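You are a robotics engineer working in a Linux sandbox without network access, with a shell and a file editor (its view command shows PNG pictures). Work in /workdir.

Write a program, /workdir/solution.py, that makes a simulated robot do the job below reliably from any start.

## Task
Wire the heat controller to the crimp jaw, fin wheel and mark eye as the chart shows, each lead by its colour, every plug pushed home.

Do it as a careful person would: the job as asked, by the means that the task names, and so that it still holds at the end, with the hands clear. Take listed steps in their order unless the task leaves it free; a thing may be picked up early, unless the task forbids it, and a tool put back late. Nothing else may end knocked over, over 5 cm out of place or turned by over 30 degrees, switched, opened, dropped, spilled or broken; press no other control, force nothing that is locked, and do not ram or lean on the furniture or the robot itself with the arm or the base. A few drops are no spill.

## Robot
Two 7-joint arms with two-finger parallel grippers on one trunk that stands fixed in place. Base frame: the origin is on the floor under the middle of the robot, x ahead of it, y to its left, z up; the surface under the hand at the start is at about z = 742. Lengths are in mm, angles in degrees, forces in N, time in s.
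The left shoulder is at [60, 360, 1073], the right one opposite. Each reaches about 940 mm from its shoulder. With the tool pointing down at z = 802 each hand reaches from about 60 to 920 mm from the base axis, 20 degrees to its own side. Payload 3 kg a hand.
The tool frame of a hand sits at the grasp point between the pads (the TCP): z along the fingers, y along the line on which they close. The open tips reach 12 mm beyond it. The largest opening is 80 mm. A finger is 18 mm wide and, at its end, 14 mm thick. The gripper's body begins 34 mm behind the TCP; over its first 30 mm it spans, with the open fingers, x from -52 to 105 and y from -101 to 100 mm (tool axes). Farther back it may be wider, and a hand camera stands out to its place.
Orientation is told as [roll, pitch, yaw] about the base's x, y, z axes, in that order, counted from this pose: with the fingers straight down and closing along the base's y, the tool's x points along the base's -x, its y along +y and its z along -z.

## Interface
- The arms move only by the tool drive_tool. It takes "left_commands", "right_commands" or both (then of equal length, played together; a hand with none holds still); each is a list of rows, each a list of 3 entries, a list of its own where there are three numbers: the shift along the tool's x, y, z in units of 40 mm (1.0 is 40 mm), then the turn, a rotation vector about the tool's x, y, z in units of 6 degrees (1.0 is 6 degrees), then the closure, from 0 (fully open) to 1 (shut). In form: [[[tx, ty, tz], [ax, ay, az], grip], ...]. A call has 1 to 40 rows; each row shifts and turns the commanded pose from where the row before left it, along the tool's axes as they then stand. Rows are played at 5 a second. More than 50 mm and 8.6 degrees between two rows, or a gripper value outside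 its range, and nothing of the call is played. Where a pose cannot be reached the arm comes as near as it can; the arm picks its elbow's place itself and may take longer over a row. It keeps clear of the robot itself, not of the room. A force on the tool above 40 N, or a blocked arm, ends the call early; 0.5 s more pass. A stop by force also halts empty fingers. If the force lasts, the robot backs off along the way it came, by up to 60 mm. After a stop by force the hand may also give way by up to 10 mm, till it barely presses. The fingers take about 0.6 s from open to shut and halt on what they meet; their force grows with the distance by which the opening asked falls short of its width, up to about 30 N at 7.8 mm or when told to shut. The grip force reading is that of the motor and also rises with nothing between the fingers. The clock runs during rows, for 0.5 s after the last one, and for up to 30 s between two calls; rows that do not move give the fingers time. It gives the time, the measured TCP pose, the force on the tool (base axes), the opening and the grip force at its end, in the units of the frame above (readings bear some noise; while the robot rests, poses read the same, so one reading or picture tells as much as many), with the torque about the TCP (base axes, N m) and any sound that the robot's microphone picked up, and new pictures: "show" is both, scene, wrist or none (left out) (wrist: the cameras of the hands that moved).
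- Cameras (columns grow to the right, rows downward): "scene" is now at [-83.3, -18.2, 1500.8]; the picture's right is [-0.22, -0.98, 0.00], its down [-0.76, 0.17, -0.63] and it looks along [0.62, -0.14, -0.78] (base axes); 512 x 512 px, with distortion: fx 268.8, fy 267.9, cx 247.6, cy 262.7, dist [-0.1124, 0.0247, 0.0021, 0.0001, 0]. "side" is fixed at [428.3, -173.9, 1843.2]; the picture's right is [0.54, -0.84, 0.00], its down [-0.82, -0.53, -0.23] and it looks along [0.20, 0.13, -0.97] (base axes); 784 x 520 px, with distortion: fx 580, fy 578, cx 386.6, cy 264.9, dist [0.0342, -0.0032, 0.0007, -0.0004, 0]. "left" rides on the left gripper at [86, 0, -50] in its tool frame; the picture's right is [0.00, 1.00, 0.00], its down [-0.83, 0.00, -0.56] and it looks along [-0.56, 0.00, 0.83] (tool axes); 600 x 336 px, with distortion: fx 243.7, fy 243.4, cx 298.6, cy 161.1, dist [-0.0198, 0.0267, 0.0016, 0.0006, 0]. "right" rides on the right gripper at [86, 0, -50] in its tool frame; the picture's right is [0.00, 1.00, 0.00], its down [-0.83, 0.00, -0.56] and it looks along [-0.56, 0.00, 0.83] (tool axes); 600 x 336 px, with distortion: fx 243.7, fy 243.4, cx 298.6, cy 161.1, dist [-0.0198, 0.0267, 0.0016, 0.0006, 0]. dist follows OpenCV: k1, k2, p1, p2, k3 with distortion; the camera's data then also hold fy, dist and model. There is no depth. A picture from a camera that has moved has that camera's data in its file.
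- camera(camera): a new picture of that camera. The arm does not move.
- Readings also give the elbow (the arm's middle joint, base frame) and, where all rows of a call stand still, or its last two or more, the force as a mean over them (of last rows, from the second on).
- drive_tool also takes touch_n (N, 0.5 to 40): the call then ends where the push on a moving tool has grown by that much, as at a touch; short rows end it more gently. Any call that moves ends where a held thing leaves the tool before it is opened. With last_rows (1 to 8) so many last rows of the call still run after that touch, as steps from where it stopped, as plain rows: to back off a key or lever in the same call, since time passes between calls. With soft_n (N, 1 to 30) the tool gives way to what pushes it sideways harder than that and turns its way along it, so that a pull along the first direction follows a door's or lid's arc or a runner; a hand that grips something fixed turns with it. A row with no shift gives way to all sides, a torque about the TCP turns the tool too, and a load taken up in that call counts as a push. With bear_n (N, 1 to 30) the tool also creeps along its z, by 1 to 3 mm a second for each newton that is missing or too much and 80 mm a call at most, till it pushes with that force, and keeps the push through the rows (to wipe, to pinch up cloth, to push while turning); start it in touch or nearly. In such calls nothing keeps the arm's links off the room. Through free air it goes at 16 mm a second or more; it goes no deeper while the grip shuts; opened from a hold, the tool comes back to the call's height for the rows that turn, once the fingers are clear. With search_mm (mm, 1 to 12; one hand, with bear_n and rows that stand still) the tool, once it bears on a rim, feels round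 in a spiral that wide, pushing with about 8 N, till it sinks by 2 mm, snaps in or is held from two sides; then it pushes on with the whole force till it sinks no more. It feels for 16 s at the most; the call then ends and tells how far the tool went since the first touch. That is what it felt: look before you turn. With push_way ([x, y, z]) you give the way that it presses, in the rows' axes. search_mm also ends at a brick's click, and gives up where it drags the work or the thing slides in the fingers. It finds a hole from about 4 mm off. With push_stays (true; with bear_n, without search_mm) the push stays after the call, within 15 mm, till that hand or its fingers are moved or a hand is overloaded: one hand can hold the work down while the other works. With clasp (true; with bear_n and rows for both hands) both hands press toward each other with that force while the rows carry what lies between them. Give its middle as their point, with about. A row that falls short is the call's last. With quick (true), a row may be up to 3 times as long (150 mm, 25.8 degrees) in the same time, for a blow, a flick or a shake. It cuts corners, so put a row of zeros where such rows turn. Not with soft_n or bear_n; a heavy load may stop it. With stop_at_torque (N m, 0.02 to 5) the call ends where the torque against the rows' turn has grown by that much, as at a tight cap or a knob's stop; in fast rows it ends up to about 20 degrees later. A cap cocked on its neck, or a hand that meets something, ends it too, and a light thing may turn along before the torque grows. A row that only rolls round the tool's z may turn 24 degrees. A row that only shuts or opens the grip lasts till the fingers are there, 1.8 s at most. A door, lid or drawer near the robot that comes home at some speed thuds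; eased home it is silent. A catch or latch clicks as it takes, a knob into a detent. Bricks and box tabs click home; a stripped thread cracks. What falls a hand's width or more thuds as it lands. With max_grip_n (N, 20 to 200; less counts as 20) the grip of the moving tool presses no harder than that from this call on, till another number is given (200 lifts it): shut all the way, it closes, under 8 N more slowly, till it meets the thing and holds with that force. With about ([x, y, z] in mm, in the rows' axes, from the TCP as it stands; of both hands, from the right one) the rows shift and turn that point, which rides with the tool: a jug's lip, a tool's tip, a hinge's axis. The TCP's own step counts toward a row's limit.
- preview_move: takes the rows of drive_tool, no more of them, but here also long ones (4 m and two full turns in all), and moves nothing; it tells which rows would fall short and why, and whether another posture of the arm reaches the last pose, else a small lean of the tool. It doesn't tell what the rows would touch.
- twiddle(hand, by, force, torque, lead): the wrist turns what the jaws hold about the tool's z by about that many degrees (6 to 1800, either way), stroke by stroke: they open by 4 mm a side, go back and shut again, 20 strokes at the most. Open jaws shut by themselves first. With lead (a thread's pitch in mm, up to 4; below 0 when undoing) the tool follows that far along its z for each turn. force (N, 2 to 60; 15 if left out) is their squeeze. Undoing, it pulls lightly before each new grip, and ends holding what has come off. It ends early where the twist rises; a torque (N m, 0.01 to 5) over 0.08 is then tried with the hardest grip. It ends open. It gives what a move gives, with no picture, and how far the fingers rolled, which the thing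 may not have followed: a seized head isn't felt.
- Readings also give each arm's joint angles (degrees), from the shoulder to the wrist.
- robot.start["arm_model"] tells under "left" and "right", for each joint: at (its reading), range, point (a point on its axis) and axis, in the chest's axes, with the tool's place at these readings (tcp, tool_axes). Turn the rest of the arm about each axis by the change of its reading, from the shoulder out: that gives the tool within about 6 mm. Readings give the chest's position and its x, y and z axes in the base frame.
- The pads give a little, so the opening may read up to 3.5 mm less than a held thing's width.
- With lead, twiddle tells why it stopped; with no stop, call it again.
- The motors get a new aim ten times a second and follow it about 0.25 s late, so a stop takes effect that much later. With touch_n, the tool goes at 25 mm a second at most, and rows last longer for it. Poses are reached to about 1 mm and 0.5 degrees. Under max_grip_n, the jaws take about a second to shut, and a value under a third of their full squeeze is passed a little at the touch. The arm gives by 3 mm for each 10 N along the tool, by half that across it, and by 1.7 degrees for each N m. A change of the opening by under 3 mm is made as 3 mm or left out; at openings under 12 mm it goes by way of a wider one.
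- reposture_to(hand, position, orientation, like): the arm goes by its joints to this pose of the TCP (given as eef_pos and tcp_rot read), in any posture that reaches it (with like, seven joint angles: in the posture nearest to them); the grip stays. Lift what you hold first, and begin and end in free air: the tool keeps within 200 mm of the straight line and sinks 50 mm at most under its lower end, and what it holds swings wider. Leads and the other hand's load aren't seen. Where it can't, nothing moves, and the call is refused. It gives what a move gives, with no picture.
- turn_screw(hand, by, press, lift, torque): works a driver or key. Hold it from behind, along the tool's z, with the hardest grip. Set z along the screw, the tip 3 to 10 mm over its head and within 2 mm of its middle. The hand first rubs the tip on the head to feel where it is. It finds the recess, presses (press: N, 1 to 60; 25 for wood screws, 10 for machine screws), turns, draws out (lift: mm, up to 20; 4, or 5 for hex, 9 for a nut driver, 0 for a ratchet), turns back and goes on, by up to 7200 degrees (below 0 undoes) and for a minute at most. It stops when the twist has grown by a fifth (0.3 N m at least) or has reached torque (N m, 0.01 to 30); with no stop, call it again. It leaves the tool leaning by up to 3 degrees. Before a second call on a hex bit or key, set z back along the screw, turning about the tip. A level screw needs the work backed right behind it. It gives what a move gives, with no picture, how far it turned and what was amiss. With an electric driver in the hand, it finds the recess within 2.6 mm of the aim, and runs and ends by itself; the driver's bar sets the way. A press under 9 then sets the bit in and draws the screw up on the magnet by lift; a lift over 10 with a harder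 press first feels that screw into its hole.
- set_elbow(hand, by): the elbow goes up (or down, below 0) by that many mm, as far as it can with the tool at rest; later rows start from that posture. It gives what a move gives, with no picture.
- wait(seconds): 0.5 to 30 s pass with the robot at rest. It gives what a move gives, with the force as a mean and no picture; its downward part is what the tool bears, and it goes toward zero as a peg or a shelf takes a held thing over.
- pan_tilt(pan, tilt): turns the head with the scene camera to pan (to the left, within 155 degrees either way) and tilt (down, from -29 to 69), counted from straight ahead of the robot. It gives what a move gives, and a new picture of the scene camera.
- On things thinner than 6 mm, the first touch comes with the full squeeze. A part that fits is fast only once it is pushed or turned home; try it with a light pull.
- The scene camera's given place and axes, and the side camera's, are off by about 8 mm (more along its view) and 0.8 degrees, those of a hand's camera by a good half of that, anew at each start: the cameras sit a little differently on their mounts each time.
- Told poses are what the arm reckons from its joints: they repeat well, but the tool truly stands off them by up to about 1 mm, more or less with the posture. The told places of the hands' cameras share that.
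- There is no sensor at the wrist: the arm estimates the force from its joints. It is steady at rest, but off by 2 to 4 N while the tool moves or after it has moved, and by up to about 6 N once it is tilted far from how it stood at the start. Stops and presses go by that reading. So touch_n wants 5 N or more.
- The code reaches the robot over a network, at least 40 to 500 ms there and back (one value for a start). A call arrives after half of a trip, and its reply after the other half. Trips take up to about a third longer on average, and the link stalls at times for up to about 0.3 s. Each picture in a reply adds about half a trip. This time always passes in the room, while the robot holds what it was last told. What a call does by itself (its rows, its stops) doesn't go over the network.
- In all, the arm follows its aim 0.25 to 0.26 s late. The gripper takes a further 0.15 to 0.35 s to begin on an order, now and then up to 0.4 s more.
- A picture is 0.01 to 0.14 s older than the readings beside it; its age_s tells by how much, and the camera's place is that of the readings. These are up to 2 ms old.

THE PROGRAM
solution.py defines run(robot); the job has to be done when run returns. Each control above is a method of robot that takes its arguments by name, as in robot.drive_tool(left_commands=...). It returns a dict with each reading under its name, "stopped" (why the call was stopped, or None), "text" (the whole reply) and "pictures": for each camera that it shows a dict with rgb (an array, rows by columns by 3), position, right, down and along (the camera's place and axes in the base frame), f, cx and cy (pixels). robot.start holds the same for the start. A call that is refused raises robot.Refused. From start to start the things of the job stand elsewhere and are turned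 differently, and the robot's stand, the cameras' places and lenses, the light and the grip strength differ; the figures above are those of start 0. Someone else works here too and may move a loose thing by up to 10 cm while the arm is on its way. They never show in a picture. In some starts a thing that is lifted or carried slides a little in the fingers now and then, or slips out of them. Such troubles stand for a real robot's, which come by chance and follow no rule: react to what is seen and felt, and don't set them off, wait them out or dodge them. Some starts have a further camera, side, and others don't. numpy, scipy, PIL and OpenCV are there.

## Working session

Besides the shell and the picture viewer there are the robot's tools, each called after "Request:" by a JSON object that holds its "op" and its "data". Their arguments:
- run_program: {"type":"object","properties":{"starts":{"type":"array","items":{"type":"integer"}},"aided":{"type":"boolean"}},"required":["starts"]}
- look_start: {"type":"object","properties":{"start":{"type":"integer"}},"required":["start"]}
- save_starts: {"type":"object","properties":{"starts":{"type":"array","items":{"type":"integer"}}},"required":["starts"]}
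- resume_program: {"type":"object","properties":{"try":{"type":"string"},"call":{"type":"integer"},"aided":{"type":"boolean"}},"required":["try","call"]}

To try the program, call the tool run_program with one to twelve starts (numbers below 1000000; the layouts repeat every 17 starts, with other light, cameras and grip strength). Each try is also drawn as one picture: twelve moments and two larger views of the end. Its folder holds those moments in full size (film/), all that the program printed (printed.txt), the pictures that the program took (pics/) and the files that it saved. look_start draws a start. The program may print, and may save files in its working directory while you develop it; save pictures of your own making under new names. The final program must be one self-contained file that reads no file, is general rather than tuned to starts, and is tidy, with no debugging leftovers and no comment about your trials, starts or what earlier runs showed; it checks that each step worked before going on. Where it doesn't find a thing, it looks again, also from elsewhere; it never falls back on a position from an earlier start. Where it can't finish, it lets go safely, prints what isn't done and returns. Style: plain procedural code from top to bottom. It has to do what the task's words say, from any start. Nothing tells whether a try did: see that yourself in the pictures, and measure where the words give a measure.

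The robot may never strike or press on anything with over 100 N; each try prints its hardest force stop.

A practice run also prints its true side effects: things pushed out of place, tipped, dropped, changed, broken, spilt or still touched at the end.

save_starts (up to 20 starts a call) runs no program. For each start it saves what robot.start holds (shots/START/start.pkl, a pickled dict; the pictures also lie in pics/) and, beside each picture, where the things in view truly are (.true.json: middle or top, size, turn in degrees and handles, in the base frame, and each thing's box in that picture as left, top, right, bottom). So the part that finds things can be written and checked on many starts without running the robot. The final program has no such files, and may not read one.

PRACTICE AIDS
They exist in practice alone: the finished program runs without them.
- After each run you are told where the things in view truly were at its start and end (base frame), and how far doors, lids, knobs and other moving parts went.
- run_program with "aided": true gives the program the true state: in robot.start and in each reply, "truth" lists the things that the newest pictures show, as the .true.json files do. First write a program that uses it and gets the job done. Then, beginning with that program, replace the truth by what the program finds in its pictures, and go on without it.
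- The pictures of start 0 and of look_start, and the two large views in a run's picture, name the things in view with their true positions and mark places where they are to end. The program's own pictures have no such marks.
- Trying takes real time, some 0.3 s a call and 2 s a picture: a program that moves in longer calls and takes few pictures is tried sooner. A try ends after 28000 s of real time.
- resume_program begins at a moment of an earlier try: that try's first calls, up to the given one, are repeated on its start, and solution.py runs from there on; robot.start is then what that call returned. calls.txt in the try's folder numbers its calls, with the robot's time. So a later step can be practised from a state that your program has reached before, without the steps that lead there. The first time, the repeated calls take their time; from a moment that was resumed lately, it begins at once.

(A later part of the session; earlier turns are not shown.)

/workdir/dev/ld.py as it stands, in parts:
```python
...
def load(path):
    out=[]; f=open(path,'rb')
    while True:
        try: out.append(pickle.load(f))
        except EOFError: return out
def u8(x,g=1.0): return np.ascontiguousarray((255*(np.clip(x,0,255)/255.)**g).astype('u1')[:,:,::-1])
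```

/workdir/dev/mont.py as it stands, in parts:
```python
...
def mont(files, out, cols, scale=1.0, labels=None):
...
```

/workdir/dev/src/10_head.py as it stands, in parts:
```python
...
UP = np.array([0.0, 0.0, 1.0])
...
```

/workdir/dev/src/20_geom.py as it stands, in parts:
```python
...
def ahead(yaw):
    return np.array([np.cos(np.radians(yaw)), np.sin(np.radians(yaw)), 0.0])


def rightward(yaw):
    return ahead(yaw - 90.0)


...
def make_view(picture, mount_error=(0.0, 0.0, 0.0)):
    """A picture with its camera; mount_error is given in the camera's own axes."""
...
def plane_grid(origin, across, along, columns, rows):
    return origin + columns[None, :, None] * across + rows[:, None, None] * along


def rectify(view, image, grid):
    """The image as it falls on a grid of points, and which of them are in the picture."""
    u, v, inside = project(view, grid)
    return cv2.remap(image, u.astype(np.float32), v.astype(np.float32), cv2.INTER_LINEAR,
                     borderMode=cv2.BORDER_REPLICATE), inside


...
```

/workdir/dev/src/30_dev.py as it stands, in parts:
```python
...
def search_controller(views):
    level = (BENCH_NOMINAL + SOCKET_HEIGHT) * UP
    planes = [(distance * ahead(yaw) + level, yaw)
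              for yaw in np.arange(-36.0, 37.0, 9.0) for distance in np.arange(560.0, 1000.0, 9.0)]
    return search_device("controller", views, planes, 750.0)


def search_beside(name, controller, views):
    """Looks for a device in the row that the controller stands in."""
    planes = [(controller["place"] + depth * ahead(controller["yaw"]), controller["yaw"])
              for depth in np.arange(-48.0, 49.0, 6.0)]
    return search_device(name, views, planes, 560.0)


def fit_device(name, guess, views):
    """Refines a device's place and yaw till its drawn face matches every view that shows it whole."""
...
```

```bash
cd /workdir/dev; ls -la . src; wc -l src/*.py; cat src/10_head.py src/20_geom.py
```

```text
.:
total 12912
drwxr-xr-x 3 agent agent    4096 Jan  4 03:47 .
drwxr-xr-x 7 agent agent    4096 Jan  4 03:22 ..
-rw-r--r-- 1 agent agent    1417 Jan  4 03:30 ba0.py
-rw-r--r-- 1 agent agent     802 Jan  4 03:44 dbg.py
-rw-r--r-- 1 agent agent    1344 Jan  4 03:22 e1.py
-rw-r--r-- 1 agent agent    2609 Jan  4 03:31 e2.py
-rw-r--r-- 1 agent agent     871 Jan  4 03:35 e3.py
-rw-r--r-- 1 agent agent    2157 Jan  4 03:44 e4.py
-rw-r--r-- 1 agent agent    1604 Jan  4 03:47 e5.py
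-rw-r--r-- 1 agent agent     964 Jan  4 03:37 f0.py
-rw-r--r-- 1 agent agent    1849 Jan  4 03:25 geo.py
-rw-r--r-- 1 agent agent     868 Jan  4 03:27 k1.py
-rw-r--r-- 1 agent agent    1913 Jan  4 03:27 kin.py
-rw-r--r-- 1 agent agent    1867 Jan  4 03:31 kin_body.py
-rw-r--r-- 1 agent agent     538 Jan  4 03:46 ld.py
-rw-r--r-- 1 agent agent    1938 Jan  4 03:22 lib0.py
-rw-r--r-- 1 agent agent  661286 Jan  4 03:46 m1.png
-rw-r--r-- 1 agent agent 5439761 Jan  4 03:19 m2.png
-rw-r--r-- 1 agent agent 5707182 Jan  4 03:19 m3.png
-rw-r--r-- 1 agent agent     732 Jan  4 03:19 mont.py
-rw-r--r-- 1 agent agent    5150 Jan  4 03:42 rough.pkl
drwxr-xr-x 2 agent agent    4096 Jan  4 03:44 src
-rw-r--r-- 1 agent agent     648 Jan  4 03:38 t1.py
-rw-r--r-- 1 agent agent     738 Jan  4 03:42 t2.py
-rw-r--r-- 1 agent agent    1010 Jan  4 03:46 t3.py
-rw-r--r-- 1 agent agent 1304003 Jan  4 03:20 z.png

src:
total 36
drwxr-xr-x 2 agent agent 4096 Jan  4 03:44 .
drwxr-xr-x 3 agent agent 4096 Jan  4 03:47 ..
-rw-r--r-- 1 agent agent  869 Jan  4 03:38 10_head.py
-rw-r--r-- 1 agent agent 5291 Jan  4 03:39 20_geom.py
-rw-r--r-- 1 agent agent 6429 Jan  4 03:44 30_dev.py
-rw-r--r-- 1 agent agent 2726 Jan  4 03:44 40_kin.py
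-rw-r--r-- 1 agent agent 3732 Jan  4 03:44 50_move.py
   24 src/10_head.py
  127 src/20_geom.py
  128 src/30_dev.py
   48 src/40_kin.py
   79 src/50_move.py
  406 total
"""Wires the heat controller to the crimp jaw, the fin wheel and the mark eye.

Lengths are in mm, angles in degrees, forces in N; places are in the base frame.
"""
import cv2
import numpy as np
from scipy.ndimage import map_coordinates
from scipy.optimize import least_squares, minimize
from scipy.spatial import cKDTree
from scipy.spatial.transform import Rotation

HANDS = ("left", "right")
UP = np.array([0.0, 0.0, 1.0])
TOOL_DOWN = np.diag([-1.0, 1.0, -1.0])

# The wiring chart: a lead's colour, and the two sockets that it joins.
CHART = {
    "green": (("controller", "1"), ("crimp jaw", "probe")),
    "red": (("controller", "2"), ("crimp jaw", "heat")),
    "yellow": (("controller", "3"), ("mark eye", "signal")),
    "blue": (("controller", "4"), ("fin wheel", "probe")),
    "orange": (("controller", "5"), ("fin wheel", "heat")),
}
COLOURS = tuple(CHART)


# ---------------------------------------------------------------- geometry

def turn(axis, angle):
    return Rotation.from_euler(axis, angle, degrees=True).as_matrix()


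def ahead(yaw):
    return np.array([np.cos(np.radians(yaw)), np.sin(np.radians(yaw)), 0.0])


def rightward(yaw):
    return ahead(yaw - 90.0)


def bearing(vector):
    return float(np.degrees(np.arctan2(vector[1], vector[0])))


def wrap(angle):
    return (angle + 180.0) % 360.0 - 180.0


def tool_axes(yaw, tilt):
    """Fingers leaning by tilt toward yaw, with the camera above them."""
    return turn("z", yaw) @ turn("y", -tilt) @ TOOL_DOWN @ turn("z", 180.0)


def survey_axes(yaw, tilt):
    """Fingers leaning by tilt toward yaw, with the camera behind them."""
    return turn("z", yaw) @ turn("y", -tilt) @ TOOL_DOWN


def told_pose(reply, hand):
    axes = Rotation.from_euler("xyz", reply[hand + "_tcp_rot"], degrees=True).as_matrix() @ TOOL_DOWN
    return np.array(reply[hand + "_eef_pos"], float), axes


def angle_between(axes, other):
    return float(np.degrees(Rotation.from_matrix(axes.T @ other).magnitude()))


# ---------------------------------------------------------------- pictures

def make_view(picture, mount_error=(0.0, 0.0, 0.0)):
    """A picture with its camera; mount_error is given in the camera's own axes."""
    left, _, right = np.linalg.svd(np.array([picture["right"], picture["down"], picture["along"]], float))
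    axes = left @ right
    rgb = np.asarray(picture["rgb"], np.float32)
    return {"rgb": rgb, "log": np.log(rgb.mean(axis=2) + 12.0), "axes": axes,
            "place": np.array(picture["position"], float) + np.asarray(mount_error) @ axes,
            "focal": np.array([picture["f"], picture.get("fy", picture["f"])]),
            "centre": np.array([picture["cx"], picture["cy"]]),
            "dist": np.array(picture.get("dist", np.zeros(5)), float)}


def project(view, points):
    """The pixels of points, and whether they lie in the picture."""
    local = (points - view["place"]) @ view["axes"].T
    depth = np.maximum(local[..., 2], 1.0)
    x, y = np.clip(local[..., 0] / depth, -3, 3), np.clip(local[..., 1] / depth, -3, 3)
    k1, k2, p1, p2, k3 = view["dist"]
    r = x * x + y * y
    gain = 1 + r * (k1 + r * (k2 + r * k3))
    u = view["focal"][0] * (x * gain + 2 * p1 * x * y + p2 * (r + 2 * x * x)) + view["centre"][0]
    v = view["focal"][1] * (y * gain + p1 * (r + 2 * y * y) + 2 * p2 * x * y) + view["centre"][1]
    height, width = view["log"].shape
    return u, v, (local[..., 2] > 1) & (u >= 0) & (v >= 0) & (u <= width - 1) & (v <= height - 1)


def sample(view, image, points):
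    u, v, _ = project(view, points)
    return map_coordinates(image, [v, u], order=1, mode="nearest")


def plane_grid(origin, across, along, columns, rows):
    return origin + columns[None, :, None] * across + rows[:, None, None] * along


def rectify(view, image, grid):
    """The image as it falls on a grid of points, and which of them are in the picture."""
    u, v, inside = project(view, grid)
    return cv2.remap(image, u.astype(np.float32), v.astype(np.float32), cv2.INTER_LINEAR,
                     borderMode=cv2.BORDER_REPLICATE), inside


def blur(image, sigma):
    return cv2.GaussianBlur(image, (0, 0), sigma)


def finger_edges(opening):
    """Points on the fingers' edges (tool axes), with the way to their brighter side and a weight."""
    edges = (((9, 8.75, -3.5), (9, 8.75, 9.0), (0, 1, 0), 1.0),
             ((6, 8.0, -4.9), (-7, 8.0, -4.9), (0, 0.55, -0.83), 1.0),
             ((9, 13.75, -3.5), (9, 13.75, 9.0), (0, -1, 0), 0.5),
             ((9, 16.0, -6.0), (9, 22.5, -15.6), (0, -0.83, -0.55), 0.5),
             ((9, 9.7, 10.6), (9, 12.8, 10.6), (0, 0, -1), 0.3))
    points, ways, weights = [], [], []
    for side in (1, -1):
        mirror = np.array([1, side, 1])
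        for first, last, way, weight in edges:
            points.append((np.linspace(first, last, 8) + [0, opening / 2, 0]) * mirror)
            ways.append(np.tile(way * mirror, (8, 1)))
            weights.append(np.full(8, weight))
    return np.concatenate(points), np.concatenate(ways), np.concatenate(weights)


def find_mount_error(reply, hand):
    """How far a hand's camera stands off its told place, from where its fingers show, and the fit's contrast."""
    view = make_view(reply["pictures"][hand])
    place, axes = told_pose(reply, hand)
    points, ways, weights = finger_edges(reply[hand + "_opening"])
    points, ways = place + points @ axes.T, ways @ axes.T

    def contrast(errors, image, reach):
        shifted = points - (errors @ view["axes"])[..., None, :]
        step = sample(view, image, shifted + reach * ways) - sample(view, image, shifted - reach * ways)
        return np.tanh(step / 1.5) @ weights / weights.sum()

    span = np.arange(-14.0, 14.1, 1.0)
    errors = np.stack(np.meshgrid(span, span, 2 * span), axis=-1).reshape(-1, 3)
    error = errors[np.argmax(contrast(errors, blur(view["log"], 1.2), 1.3))]
    image = blur(view["log"], 0.8)
    fit = minimize(lambda e: -contrast(e, image, 0.5), error, method="Nelder-Mead",
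                   options={"initial_simplex": error + np.vstack([np.zeros(3), 0.7 * np.eye(3)]), "xatol": 0.02})
    return fit.x, float(contrast(fit.x, image, 1.3))
```

```bash
cd /workdir/dev; cat src/30_dev.py src/40_kin.py src/50_move.py
```

```text
# ---------------------------------------------------------------- the devices

SOCKET_HEIGHT = 45.0
BENCH_NOMINAL = 742.0

# Faces are told from the middle of their row of sockets: to the right and up. A patch is
# (left, right, bottom, top, brightness); a solid is (half width, front, back, top), counted back from the face.
DEVICES = {
    "controller": {
        "sockets": {"1": -90.0, "2": -45.0, "3": 0.0, "4": 45.0, "5": 90.0},
        "face": (121.0, -34.0, 82.0), "paint": (0.75, 0.74, 0.68),
        "patches": [(-95, -25, 42, 72, 0.05), (25, 95, 42, 72, 0.05)]
                   + [(u - 12, u + 12, 13.5, 29.5, 0.85) for u in range(-90, 91, 45)]
                   + [(u - 3, u + 3, 16.5, 26.5, 0.45) for u in range(-90, 91, 45)],
        "solids": [(126.0, 0.0, 110.0, 105.0)]},
    "crimp jaw": {
        "sockets": {"heat": -26.0, "probe": 26.0},
        "face": (58.0, -34.0, 52.0), "paint": (0.13, 0.22, 0.30),
        "patches": [(-55, 55, 33, 50, 0.85), (-48, -4, 14, 28, 0.85), (4, 48, 14, 28, 0.85),
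                    (-42, 42, 37, 46, 0.5), (-43, -9, 17.5, 24.5, 0.5), (8, 44, 17.5, 24.5, 0.5)],
        "solids": [(62.0, 0.0, 90.0, 56.0), (58.0, 15.0, 70.0, 95.0)]},
    "fin wheel": {
        "sockets": {"heat": -26.0, "probe": 26.0},
        "face": (58.0, -34.0, 52.0), "paint": (0.07, 0.22, 0.08),
        "patches": [(-55, 55, 33, 50, 0.85), (-48, -4, 14, 28, 0.85), (4, 48, 14, 28, 0.85),
                    (-42, 42, 37, 46, 0.5), (-43, -9, 17.5, 24.5, 0.5), (8, 44, 17.5, 24.5, 0.5)],
        "solids": [(62.0, 0.0, 90.0, 56.0), (58.0, 15.0, 70.0, 95.0)]},
    "mark eye": {
        "sockets": {"signal": 0.0},
        "face": (35.0, -34.0, 52.0), "paint": (0.06, 0.06, 0.07),
        "patches": [(-31, 31, 33, 50, 0.85), (-24, 24, 14, 28, 0.85),
                    (-27, 27, 37.5, 45.5, 0.5), (-20, 20, 17.5, 24.5, 0.5)],
        "solids": [(38.0, 0.0, 80.0, 56.0), (20.0, 5.0, 70.0, 95.0)]},
}


def draw_face(name, step):
    """How a device's face looks, at step mm a pixel, with its columns' and rows' places."""
    device = DEVICES[name]
    half, bottom, top = device["face"]
    columns = step * np.arange(-int(half / step), int(half / step) + 1)
    rows = step * np.arange(int(top / step), int(bottom / step) - 1, -1)
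    fine = (np.arange(4) - 1.5) / 4 * step
    u, v = np.meshgrid((columns[:, None] + fine).ravel(), (rows[:, None] - fine).ravel())
    face = np.empty(u.shape + (3,), np.float32)
    face[:] = device["paint"]
    for left, right, low, high, brightness in device["patches"]:
        face[(u > left) & (u < right) & (v > low) & (v < high)] = brightness
    for offset in device["sockets"].values():
        radius = np.hypot(u - offset, v)
        face[(radius > 7.5) & (radius < 10.0)] = 0.3
        face[radius < 4.6] = 0.02
    return cv2.resize(face, (len(columns), len(rows)), interpolation=cv2.INTER_AREA), columns, rows


def tint(rgb):
    grey = np.mean(rgb, axis=-1, keepdims=True)
    return (rgb - grey) / (grey + 0.05)


def search_device(name, views, planes, reach):
    """Where a device's face shows best, by pattern and paint, in upright planes given as (point, yaw)."""
    step = 3.0
    face, face_columns, face_rows = draw_face(name, step)
    pattern = blur(np.sqrt(face).mean(axis=2), 0.7)
    columns = np.arange(-reach, reach, step)
    rows = np.arange(face_rows[0] + 24.0, face_rows[-1] - 25.0, -step)
    images = [np.sqrt(blur(view["rgb"], 0.7) / 255.0) for view in views]
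    best = {"score": -9.0}
    for point, yaw in planes:
        grid = plane_grid(point, rightward(yaw), UP, columns, rows)
        strips = [rectify(view, image, grid) for view, image in zip(views, images)]
        seen = sum(inside.astype(np.float32) for _, inside in strips)
        merged = sum(strip * inside[..., None] for strip, inside in strips) / np.maximum(seen, 1.0)[..., None]
        scores = cv2.matchTemplate(merged.mean(axis=2), pattern, cv2.TM_CCOEFF_NORMED)
        paint = tint(cv2.blur(merged, (19, 5)))[len(face_rows) - 5:, len(face_columns) // 2:]
        paint = paint[:scores.shape[0], :scores.shape[1]]
        scores -= 0.6 * np.linalg.norm(paint - tint(np.sqrt(DEVICES[name]["paint"])), axis=2)
        scores -= cv2.matchTemplate((seen == 0).astype(np.float32), np.ones_like(pattern), cv2.TM_CCORR)
        row, column = np.unravel_index(np.argmax(scores), scores.shape)
        if scores[row, column] > best["score"]:
            best = {"score": float(scores[row, column]), "yaw": yaw,
                    "place": grid[row, column] - face_columns[0] * rightward(yaw) - face_rows[0] * UP}
    return best


def search_controller(views):
    level = (BENCH_NOMINAL + SOCKET_HEIGHT) * UP
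    planes = [(distance * ahead(yaw) + level, yaw)
              for yaw in np.arange(-36.0, 37.0, 9.0) for distance in np.arange(560.0, 1000.0, 9.0)]
    return search_device("controller", views, planes, 750.0)


def search_beside(name, controller, views):
    """Looks for a device in the row that the controller stands in."""
    planes = [(controller["place"] + depth * ahead(controller["yaw"]), controller["yaw"])
              for depth in np.arange(-48.0, 49.0, 6.0)]
    return search_device(name, views, planes, 560.0)


def fit_device(name, guess, views):
    """Refines a device's place and yaw till its drawn face matches every view that shows it whole."""
    step = 1.0
    face, columns, rows = draw_face(name, step)
    values = np.append(guess["place"], guess["yaw"])

    def grid_at(values):
        return plane_grid(values[:3], rightward(values[3]), UP, columns, rows)

    def standard(patch):
        return ((patch - patch.mean()) / (patch.std() + 1e-6)).ravel()

    def misfit(values, sigma):
        grid = grid_at(values)
        pattern = standard(blur(np.sqrt(face).mean(axis=2), sigma + 0.5))
        return np.concatenate([standard(blur(sample(view, image, grid), sigma)) - pattern
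                               for view, image in zip(views, images)])

    views = [view for view in views if project(view, grid_at(values))[2].mean() > 0.98]
    if len(views) < 2:
        return None
    images = [np.sqrt(view["rgb"]).mean(axis=2) for view in views]
    for sigma in (3.0, 1.0):
        fit = least_squares(misfit, values, args=(sigma,), loss="soft_l1", f_scale=0.5, max_nfev=25)
        values = fit.x
    return {"place": values[:3], "yaw": float(values[3]), "score": float(1 - np.mean(fit.fun ** 2) / 2)}


# ---------------------------------------------------------------- the arms' postures

def make_arm(start, hand):
    model = start["arm_model"][hand]
    chest, chest_axes = np.array(start["chest position"]), np.array(start["chest axes"])
    ways = np.array(model["axis"]) @ chest_axes
    ways /= np.linalg.norm(ways, axis=1, keepdims=True)
    return {"at": np.array(model["at"]), "range": np.array(model["range"]), "ways": ways,
            "cross": [np.cross(np.eye(3), way) for way in ways],
            "points": chest + np.array(model["point"]) @ chest_axes,
            "place": chest + np.array(model["tcp"]) @ chest_axes,
            "axes": (np.array(model["tool_axes"]) @ chest_axes).T}


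def arm_at(arm, joints):
    """For rows of joint angles: the tool's place and axes, and each joint's point and way."""
    rotation, shift = np.tile(np.eye(3), (len(joints), 1, 1)), np.zeros((len(joints), 3))
    points, ways = [], []
    for index, (point, way, cross) in enumerate(zip(arm["points"], arm["ways"], arm["cross"])):
        points.append(rotation @ point + shift)
        ways.append(rotation @ way)
        angle = np.radians(joints[:, index] - arm["at"][index])[:, None, None]
        rotation = rotation @ (np.eye(3) + np.sin(angle) * cross + (1 - np.cos(angle)) * (cross @ cross))
        shift = points[-1] - rotation @ point
    return rotation @ arm["place"] + shift, rotation @ arm["axes"], np.stack(points, 1), np.stack(ways, 1)


def joint_margin(arm, joints):
    return np.minimum(joints - arm["range"][:, 0], arm["range"][:, 1] - joints).min(axis=-1)


def solve_arm(arm, place, axes, joints, rounds):
    """Postures near the given ones that reach a pose and shun the joints' ends, and how far each misses."""
    low, high = arm["range"].T
    for count in range(rounds + 1):
        tool, tool_turn, points, ways = arm_at(arm, joints)
        twist = Rotation.from_matrix(axes @ tool_turn.transpose(0, 2, 1)).as_rotvec()
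        error = np.concatenate([(place - tool) / 300.0, twist], axis=1)[..., None]
        if count == rounds:
            return joints, 300.0 * np.linalg.norm(error[..., 0], axis=1)
        slopes = np.concatenate([np.cross(ways, tool[:, None] - points) / 300.0, ways], axis=2).transpose(0, 2, 1)
        inverse = slopes.transpose(0, 2, 1) @ np.linalg.inv(slopes @ slopes.transpose(0, 2, 1) + 1e-3 * np.eye(6))
        shun = 0.5 * (np.exp((low - joints) / 15.0) - np.exp((joints - high) / 15.0))[..., None] * (count < rounds - 3)
        change = (inverse @ (error - slopes @ shun) + shun)[..., 0]
        change *= np.minimum(1.0, 0.4 / np.maximum(np.abs(change).max(axis=1, keepdims=True), 1e-9))
        joints = np.clip(joints + np.degrees(change), low, high)


# ---------------------------------------------------------------- moving

FULL_OPENING = 80.0


def note_reply(cell, reply):
    cell["reply"] = reply
    for hand in HANDS:
        cell["pose"][hand] = told_pose(reply, hand)


def rows_along(start, poses, closure, stride, swing=7.0):
    """Rows that lead from start through the poses in straight lines, and the pose after each."""
    rows, after = [], []
    place, axes = start
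    for goal, goal_axes in poses:
        twist = Rotation.from_matrix(axes.T @ goal_axes).as_rotvec(degrees=True)
        count = int(max(1, np.ceil(np.linalg.norm(goal - place) / stride), np.ceil(np.linalg.norm(twist) / swing)))
        shift, turned = (goal - place) / count, Rotation.from_rotvec(twist / count, degrees=True).as_matrix()
        for _ in range(count):
            rows.append([(axes.T @ shift / 40.0).tolist(), (twist / count / 6.0).tolist(), closure])
            place, axes = place + shift, axes @ turned
            after.append((place, axes))
    return rows, after


def nearest_on_way(places, point):
    """The point of a chain of straight lines that lies nearest to point."""
    starts, spans = np.array(places[:-1]), np.diff(places, axis=0)
    shares = np.clip(((point - starts) * spans).sum(axis=1) / np.maximum((spans ** 2).sum(axis=1), 1e-9), 0, 1)
    feet = starts + shares[:, None] * spans
    return feet[np.argmin(np.linalg.norm(feet - point, axis=1))]


def drive(cell, hand, poses, opening=None, stride=35.0, rest=0, look=False, pressing=False, **options):
    """Leads a hand through the poses. Tells whether it got to the last one."""
    if opening is not None:
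        cell["closure"][hand] = float(np.clip(1.0 - opening / FULL_OPENING, 0.0, 1.0))
    start = cell["aim"][hand]
    poses = list(poses) + [poses[-1] if poses else start] * max(rest, 2 * look, not poses)
    rows, after = rows_along(start, poses, cell["closure"][hand], stride)
    for first in range(0, len(rows), 40):
        if look and first + 40 >= len(rows):
            options["show"] = "wrist"
        reply = cell["robot"].drive_tool(**{hand + "_commands": rows[first:first + 40]}, **options)
        note_reply(cell, reply)
        place, axes = cell["pose"][hand]
        played = after[first:first + 40]
        aim = played[-1]
        if reply["stopped"]:
            foot = nearest_on_way([cell["aim"][hand][0]] + [pose[0] for pose in played], place)
            aim = (foot, aim[1] if angle_between(aim[1], axes) < 1.5 else axes)
        astray = np.linalg.norm(aim[0] - place) > 4.0 or angle_between(aim[1], axes) > 3.0
        cell["aim"][hand] = (place, axes) if astray and not pressing else aim
        if reply["stopped"] or (astray and not pressing):
            return False
    return True


def view_of(cell, hand):
    """The picture that came with the last reply, or else a new one."""
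    picture = cell["reply"]["pictures"].get(hand) or cell["robot"].camera(camera=hand)["pictures"][hand]
    return make_view(picture, cell["mount"][hand])


def drive_both(cell, goals):
    """Takes both open hands to their goals at once, and gives their pictures."""
    count = max(len(rows_along(cell["aim"][hand], [goals[hand]], 0.0, 35.0)[0]) for hand in HANDS)
    commands = {}
    for hand in HANDS:
        rows = rows_along(cell["aim"][hand], [goals[hand]], 0.0, 35.0)[0]
        commands[hand + "_commands"] = rows + [[[0, 0, 0], [0, 0, 0], 0.0]] * (count + 2 - len(rows))
    note_reply(cell, cell["robot"].drive_tool(show="wrist", **commands))
    for hand in HANDS:
        cell["closure"][hand] = 0.0
        arrived = np.linalg.norm(cell["pose"][hand][0] - goals[hand][0]) < 4.0
        cell["aim"][hand] = goals[hand] if arrived else cell["pose"][hand]
```

```bash
cd /workdir/dev; cat dbg.py e5.py ld.py mont.py; ls ../runs
```

```text
import pickle, time
LOG=[]
def keep(cell,hand,tag,pic=None):
    r=cell['reply']; d=dict(pic or r['pictures'][hand]); d.update(state={k:v for k,v in r.items() if k not in('pictures','truth')},cam=hand,tag=tag,truth=r.get('truth'),mount=cell['mount'].get(hand))
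    pickle.dump(d,open('log.pk','ab'))
def new_cell(robot):
    cell={'robot':robot,'pose':{},'closure':{h:0. for h in HANDS},'mount':{}}
    note_reply(cell,robot.start); cell['aim']=dict(cell['pose']); cell['arm']={h:make_arm(robot.start,h) for h in HANDS}; return cell
def say(cell,h,tag):
    r=cell['reply']; print(tag,r['time_s'],r[h+'_eef_pos'],np.round(r[h+'_joint angles']),'el',np.round(r[h+'_elbow']),r['stopped'],[l for l in r['text'].split('\n') if not l.startswith(('left','right_','right joints','chest','head','time_s'))])
def rep(cell,h,p,R,seed):
    q,e=solve_arm(cell['arm'][h],p,R,np.array([seed],float),40); print('ik',q.round(),e)
    note_reply(cell,cell['robot'].reposture_to(hand=h,position=p.tolist(),orientation=Rotation.from_matrix(R@TOOL_DOWN).as_euler('xyz',degrees=True).tolist(),like=q[0].tolist())); cell['aim'][h]=(p,R); say(cell,h,'rep')
def run(robot):
    cell=new_cell(robot); V=[]; errs={h:[] for h in HANDS}; pics=[]
    for l,r in((40,-400),(300,-130)):
        drive_both(cell,{'left':(np.array([480.,l,1000]),survey_axes(0,20)),'right':(np.array([480.,r,1000]),survey_axes(0,20))})
        for h in HANDS: errs[h].append(find_mount_error(cell['reply'],h)[0]); pics.append((h,cell['reply']['pictures'][h])); keep(cell,h,'survey')
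    cell['mount']={h:np.mean(errs[h],0) for h in HANDS}
    V=[make_view(p,cell['mount'][h]) for h,p in pics]
    c=search_controller(V); c=fit_device('controller',c,V); print(c)
    at=lambda d,u,z:c['place']-d*ahead(c['yaw'])+u*rightward(c['yaw'])+z*UP
    for l,r in((-120,250),(-340,100),(-230,420)):
        drive_both(cell,{h:(at(140,u,150),survey_axes(c['yaw'],22)) for h,u in zip(HANDS,(l,r))})
        for h in HANDS: keep(cell,h,'near')
    drive_both(cell,{h:(at(240,u,200),survey_axes(c['yaw'],0)) for h,u in zip(HANDS,(-280,330))})
    for h,u in zip(HANDS,(-280,330)): rep(cell,h,at(240,u,200),tool_axes(c['yaw'],40),[-80,45,70,130,-130,25,-90])
    for l,r in((-280,330),(-280,100),(-100,330)):
        drive_both(cell,{h:(at(240,u,200),tool_axes(c['yaw'],40)) for h,u in zip(HANDS,(l,r))})
        for h in HANDS: keep(cell,h,'over'); say(cell,h,'over')
import glob,pickle,numpy as np,cv2,json,time
from mont import mont
np.set_printoptions(linewidth=200,suppress=True,precision=2)
for f in sorted(glob.glob('/workdir/dev/src/*.py')): exec(compile(open(f).read(),f,'exec'))
def reply_of(d):
    r=dict(d['state']); r['pictures']={d['cam']:d}; return r
def load(path):
    out=[]; f=open(path,'rb')
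    while True:
        try: out.append(pickle.load(f))
        except EOFError: return out
def u8(x,g=1.0): return np.ascontiguousarray((255*(np.clip(x,0,255)/255.)**g).astype('u1')[:,:,::-1])
import cv2, numpy as np, sys, os
def mont(files, out, cols, scale=1.0, labels=None):
    ims=[]
    for i,f in enumerate(files):
        im=cv2.imread(f) if isinstance(f,str) else f
        if im is None: continue
        if scale!=1: im=cv2.resize(im,None,fx=scale,fy=scale,interpolation=cv2.INTER_AREA if scale<1 else cv2.INTER_CUBIC)
        im=im.copy()
        if labels: cv2.putText(im,str(labels[i]),(5,18),0,0.6,(0,255,255),2)
        ims.append(im)
    h=max(i.shape[0] for i in ims); w=max(i.shape[1] for i in ims)
    rows=(len(ims)+cols-1)//cols
    M=np.zeros((rows*h,cols*w,3),np.uint8)
    for k,im in enumerate(ims):
        M[k//cols*h:k//cols*h+im.shape[0],k%cols*w:k%cols*w+im.shape[1]]=im
    cv2.imwrite(out,M)
002_start0
003_start0
004_start1
004_start11
004_start13
004_start14
004_start2
004_start3
004_start4
004_start5
004_start6
004_start7
004_start8
004_start9
005_start0
006_start10
006_start12
006_start16
006_start17
006_start22
006_start30
006_start45
```

```bash
cd /workdir/dev; cat > v1.py <<'E'
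from ld import *
L=load('../runs/006_start12/log.pk')
print([(d['tag'],d['cam']) for d in L])
print(json.dumps(L[-1]['truth'])[:2500])
mont([u8(d['rgb']) for d in L if d['tag']!='survey'],'m1.png',3)
E
python v1.py
```

```text
[('survey', 'left'), ('survey', 'right'), ('survey', 'left'), ('survey', 'right'), ('near', 'left'), ('near', 'right'), ('near', 'left'), ('near', 'right'), ('near', 'left'), ('near', 'right'), ('over', 'left'), ('over', 'right'), ('over', 'left'), ('over', 'right'), ('over', 'left'), ('over', 'right')]
[{"name": "green lead", "centre": [449.0, 93.0, 752.0], "corners": [[389.0, 51.0, 745.0], [564.0, 104.0, 758.0], [560.0, 107.0, 758.0], [372.0, 104.0, 744.0]], "top_z": 760.0}, {"name": "green plug", "centre": [544.0, 90.0, 756.0], "size": [14.0, 14.0, 56.0], "yaw": -108.0, "tilt": 90, "foot_top_z": [749.0, 763.0]}, {"name": "green plug", "centre": [587.0, 92.0, 757.0], "size": [14.0, 14.0, 56.0], "yaw": -119.0, "tilt": 88, "foot_top_z": [748.0, 765.0]}, {"name": "red lead", "centre": [569.0, 418.0, 752.0], "corners": [[588.0, 300.0, 756.0], [699.0, 417.0, 756.0], [540.0, 485.0, 751.0], [497.0, 437.0, 751.0]], "top_z": 756.0}, {"name": "red plug", "centre": [720.0, 401.0, 756.0], "size": [14.0, 14.0, 56.0], "yaw": -129.0, "tilt": 90, "foot_top_z": [749.0, 763.0]}, {"name": "red plug", "centre": [611.0, 288.0, 756.0], "size": [14.0, 14.0, 56.0], "yaw": -119.0, "tilt": 90, "foot_top_z": [749.0, 763.0]}, {"name": "yellow lead", "centre": [523.0, -239.0, 752.0], "corners": [[591.0, -334.0, 756.0], [642.0, -203.0, 756.0], [469.0, -188.0, 751.0], [445.0, -238.0, 751.0]], "top_z": 756.0}, {"name": "yellow plug", "centre": [668.0, -205.0, 756.0], "size": [14.0, 14.0, 56.0], "yaw": -93.0, "tilt": 90, "foot_top_z": [749.0, 763.0]}, {"name": "yellow plug", "centre":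 [614.0, -346.0, 756.0], "size": [14.0, 14.0, 56.0], "yaw": -117.0, "tilt": 90, "foot_top_z": [749.0, 763.0]}, {"name": "blue lead", "centre": [581.0, 72.0, 752.0], "corners": [[509.0, 42.0, 751.0], [698.0, 34.0, 756.0], [658.0, 131.0, 756.0], [507.0, 96.0, 751.0]], "top_z": 756.0}, {"name": "blue plug", "centre": [684.0, 131.0, 756.0], "size": [14.0, 14.0, 56.0], "yaw": -90.0, "tilt": 90, "foot_top_z": [749.0, 763.0]}, {"name": "blue plug", "centre": [724.0, 33.0, 756.0], "size": [14.0, 14.0, 56.0], "yaw": -91.0, "tilt": 90, "foot_top_z": [749.0, 763.0]}, {"name": "orange lead", "centre": [582.0, -36.0, 752.0], "corners": [[661.0, -105.0, 756.0], [680.0, -59.0, 756.0], [528.0, 20.0, 751.0], [502.0, -23.0, 751.0]], "top_z": 756.0}, {"name": "orange plug", "centre": [702.0, -74.0, 756.0], "size": [14.0, 14.0, 56.0], "yaw": -126.0, "tilt": 90, "foot_top_z": [749.0, 763.0]}, {"name": "orange plug", "centre": [684.0, -118.0, 756.0], "size": [14.0, 14.0, 56.0], "yaw": -120.0, "tilt": 90, "foot_top_z": [749.0, 763.0]}]
```

View /workdir/dev/m1.png

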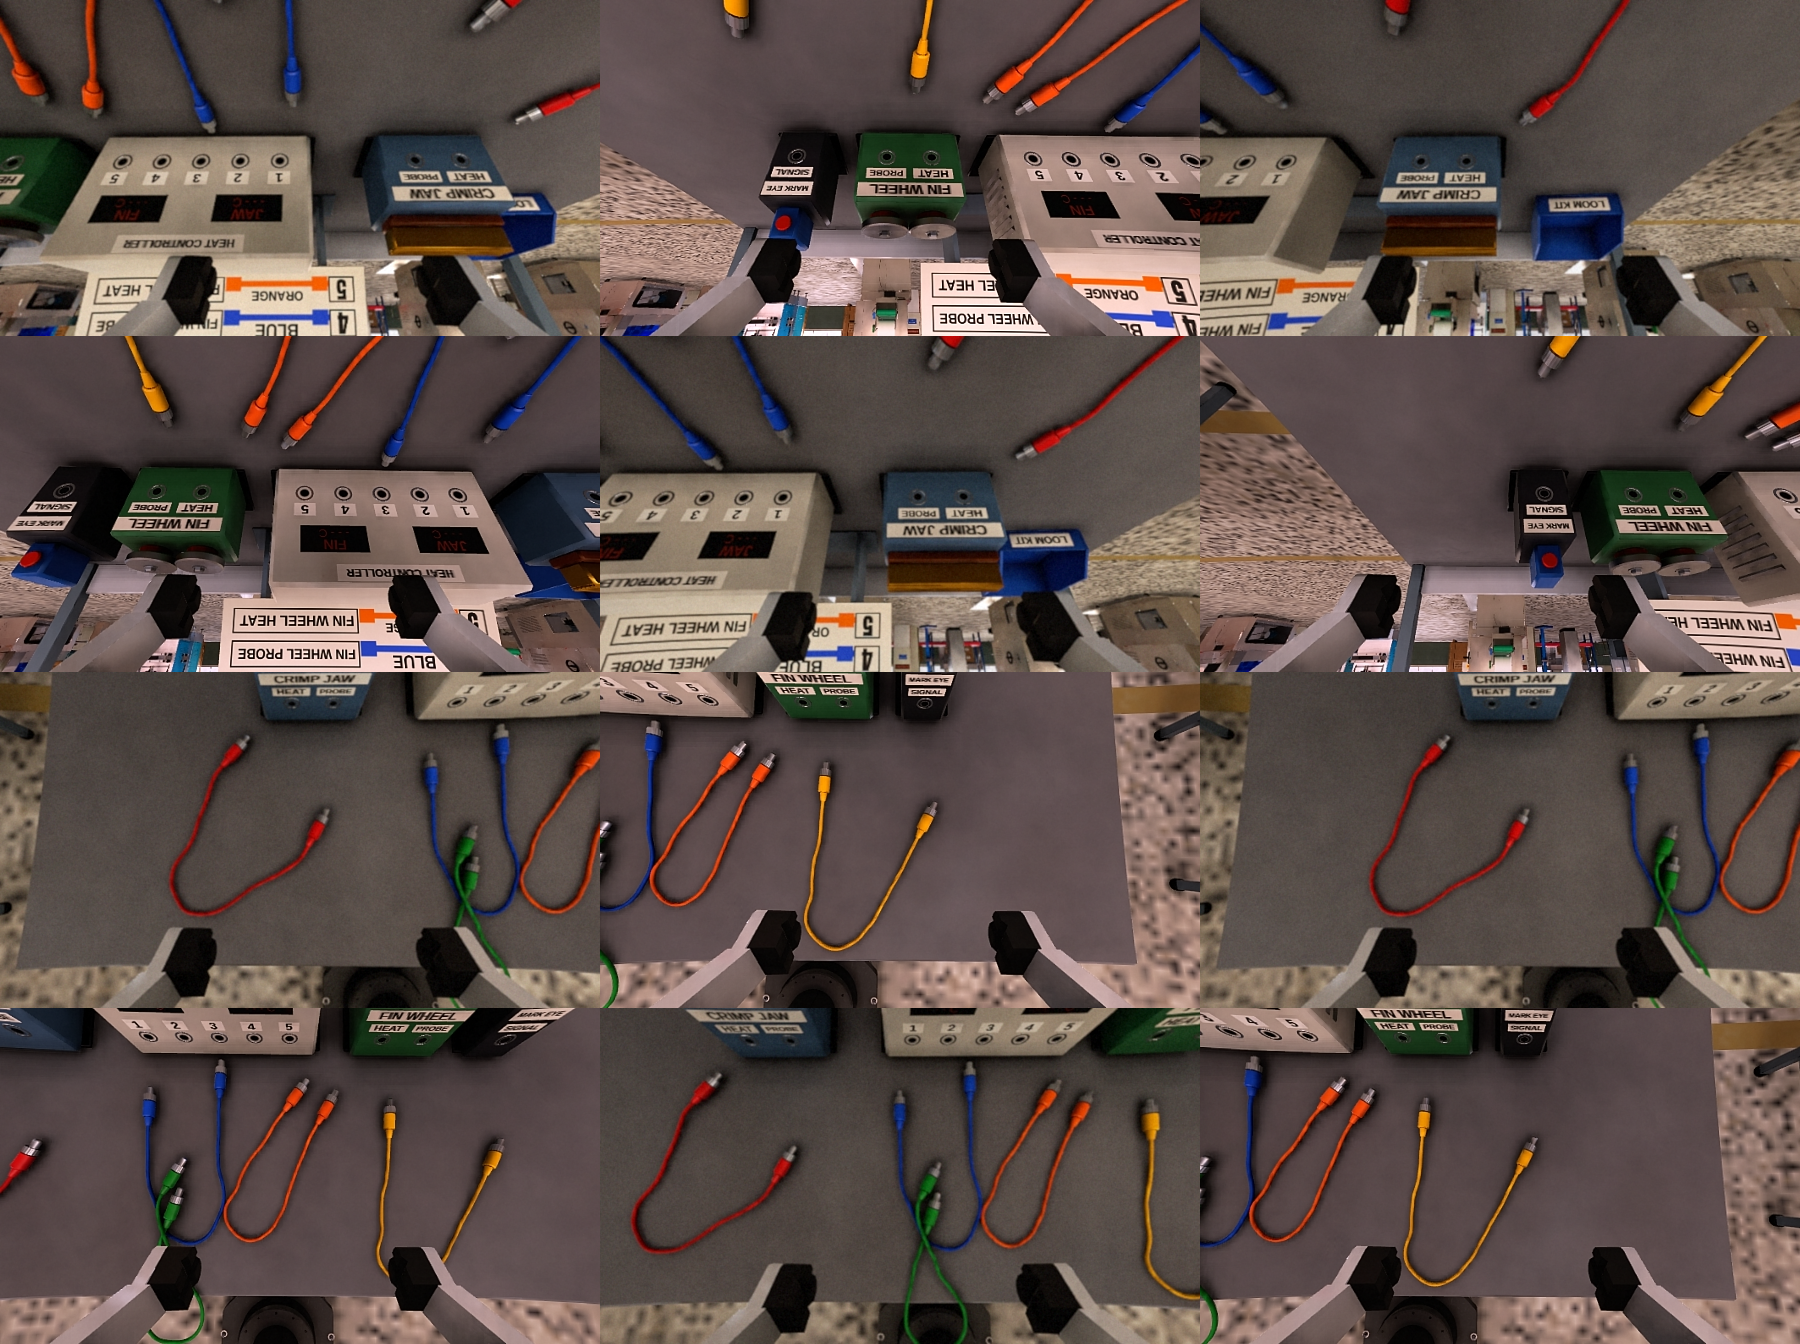

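```bash
cd /workdir/dev; cat > v2.py <<'E'
from ld import *
import sys
tiles=[]
for s in (12,17):
    L=load(f'../runs/006_start{s}/log.pk')
    mount={d['cam']:d['mount'] for d in L if d['tag']=='near'}
    V=[make_view(d,mount[d['cam']]) for d in L if d['tag']=='survey']
    N=[make_view(d,mount[d['cam']]) for d in L if d['tag']=='near']
    tr={t['name']:t for d in L for t in (d['truth'] or [])}
    print([ (k,t['centre'],t.get('size'),t.get('yaw')) for k,t in tr.items() if 'lead' not in k and 'plug' not in k][:12])
    c=search_controller(V); c=fit_device('controller',c,V); c=fit_device('controller',c,N); print(c)
    for name,u0,k in (('crimp jaw',-270,4),('fin wheel',235,1),('mark eye',365,5)):
        g=search_beside(name,c,N); f=fit_device(name,g,N)
        print(name,g['score'],f, (f['place']-c['place'])@np.array([ahead(c['yaw']),rightward(c['yaw']),UP]).T)
        cols=np.arange(-75,75,0.25); rows=np.arange(100,-50,-0.25)
        im,ins=rectify(N[k],N[k]['rgb'],plane_grid(f['place'],rightward(c['yaw']),UP,cols,rows))
        im=u8(im,0.6)
        for x in range(-70,71,10): cv2.line(im,(int((x+75)*4),590),(int((x+75)*4),600 if x else 0),(0,255,255),1); cv2.putText(im,str(x),(int((x+75)*4)-10,585),0,0.35,(0,255,255))
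        for y in range(-40,100,10): cv2.line(im,(0,int((100-y)*4)),(10 if y else 600,int((100-y)*4)),(0,255,255),1); cv2.putText(im,str(y),(12,int((100-y)*4)+4),0,0.35,(0,255,255))
        tiles.append(im)
mont(tiles,'m1.png',3)
E
python v2.py
```

```text
[]
{'place': array([766.5 ,  24.43, 792.08]), 'yaw': -0.30587770439284856, 'score': 0.9726315140724182}
crimp jaw 0.8663316965103149 {'place': array([762.93, 296.  , 794.69]), 'yaw': 0.37336951333219365, 'score': 0.9111204743385315} [  -5.01 -271.55    2.61]
fin wheel 0.8641672730445862 {'place': array([ 761.22, -212.41,  794.02]), 'yaw': -0.6491196616952972, 'score': 0.8708949089050293} [ -4.01 236.86   1.94]
mark eye 0.8327051997184753 {'place': array([ 761.21, -342.97,  792.82]), 'yaw': 6.177718484412438, 'score': 0.8357931971549988} [ -3.33 367.42   0.74]
[]
{'place': array([ 738.93, -151.07,  786.8 ]), 'yaw': -3.8483297598856883, 'score': 0.9617369174957275}
crimp jaw 0.8654471039772034 {'place': array([757.72, 118.01, 787.79]), 'yaw': -3.7885611719933427, 'score': 0.9048961400985718} [   0.68 -269.74    0.99]
fin wheel 0.8767918944358826 {'place': array([ 721.03, -385.29,  786.88]), 'yaw': -4.011225178484993, 'score': 0.9454942345619202} [ -2.14 234.89   0.09]
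mark eye 0.8613268733024597 {'place': array([ 715.39, -516.05,  784.66]), 'yaw': -1.0395882744577842, 'score': 0.8735736608505249} [  1.   365.74  -2.13]
```

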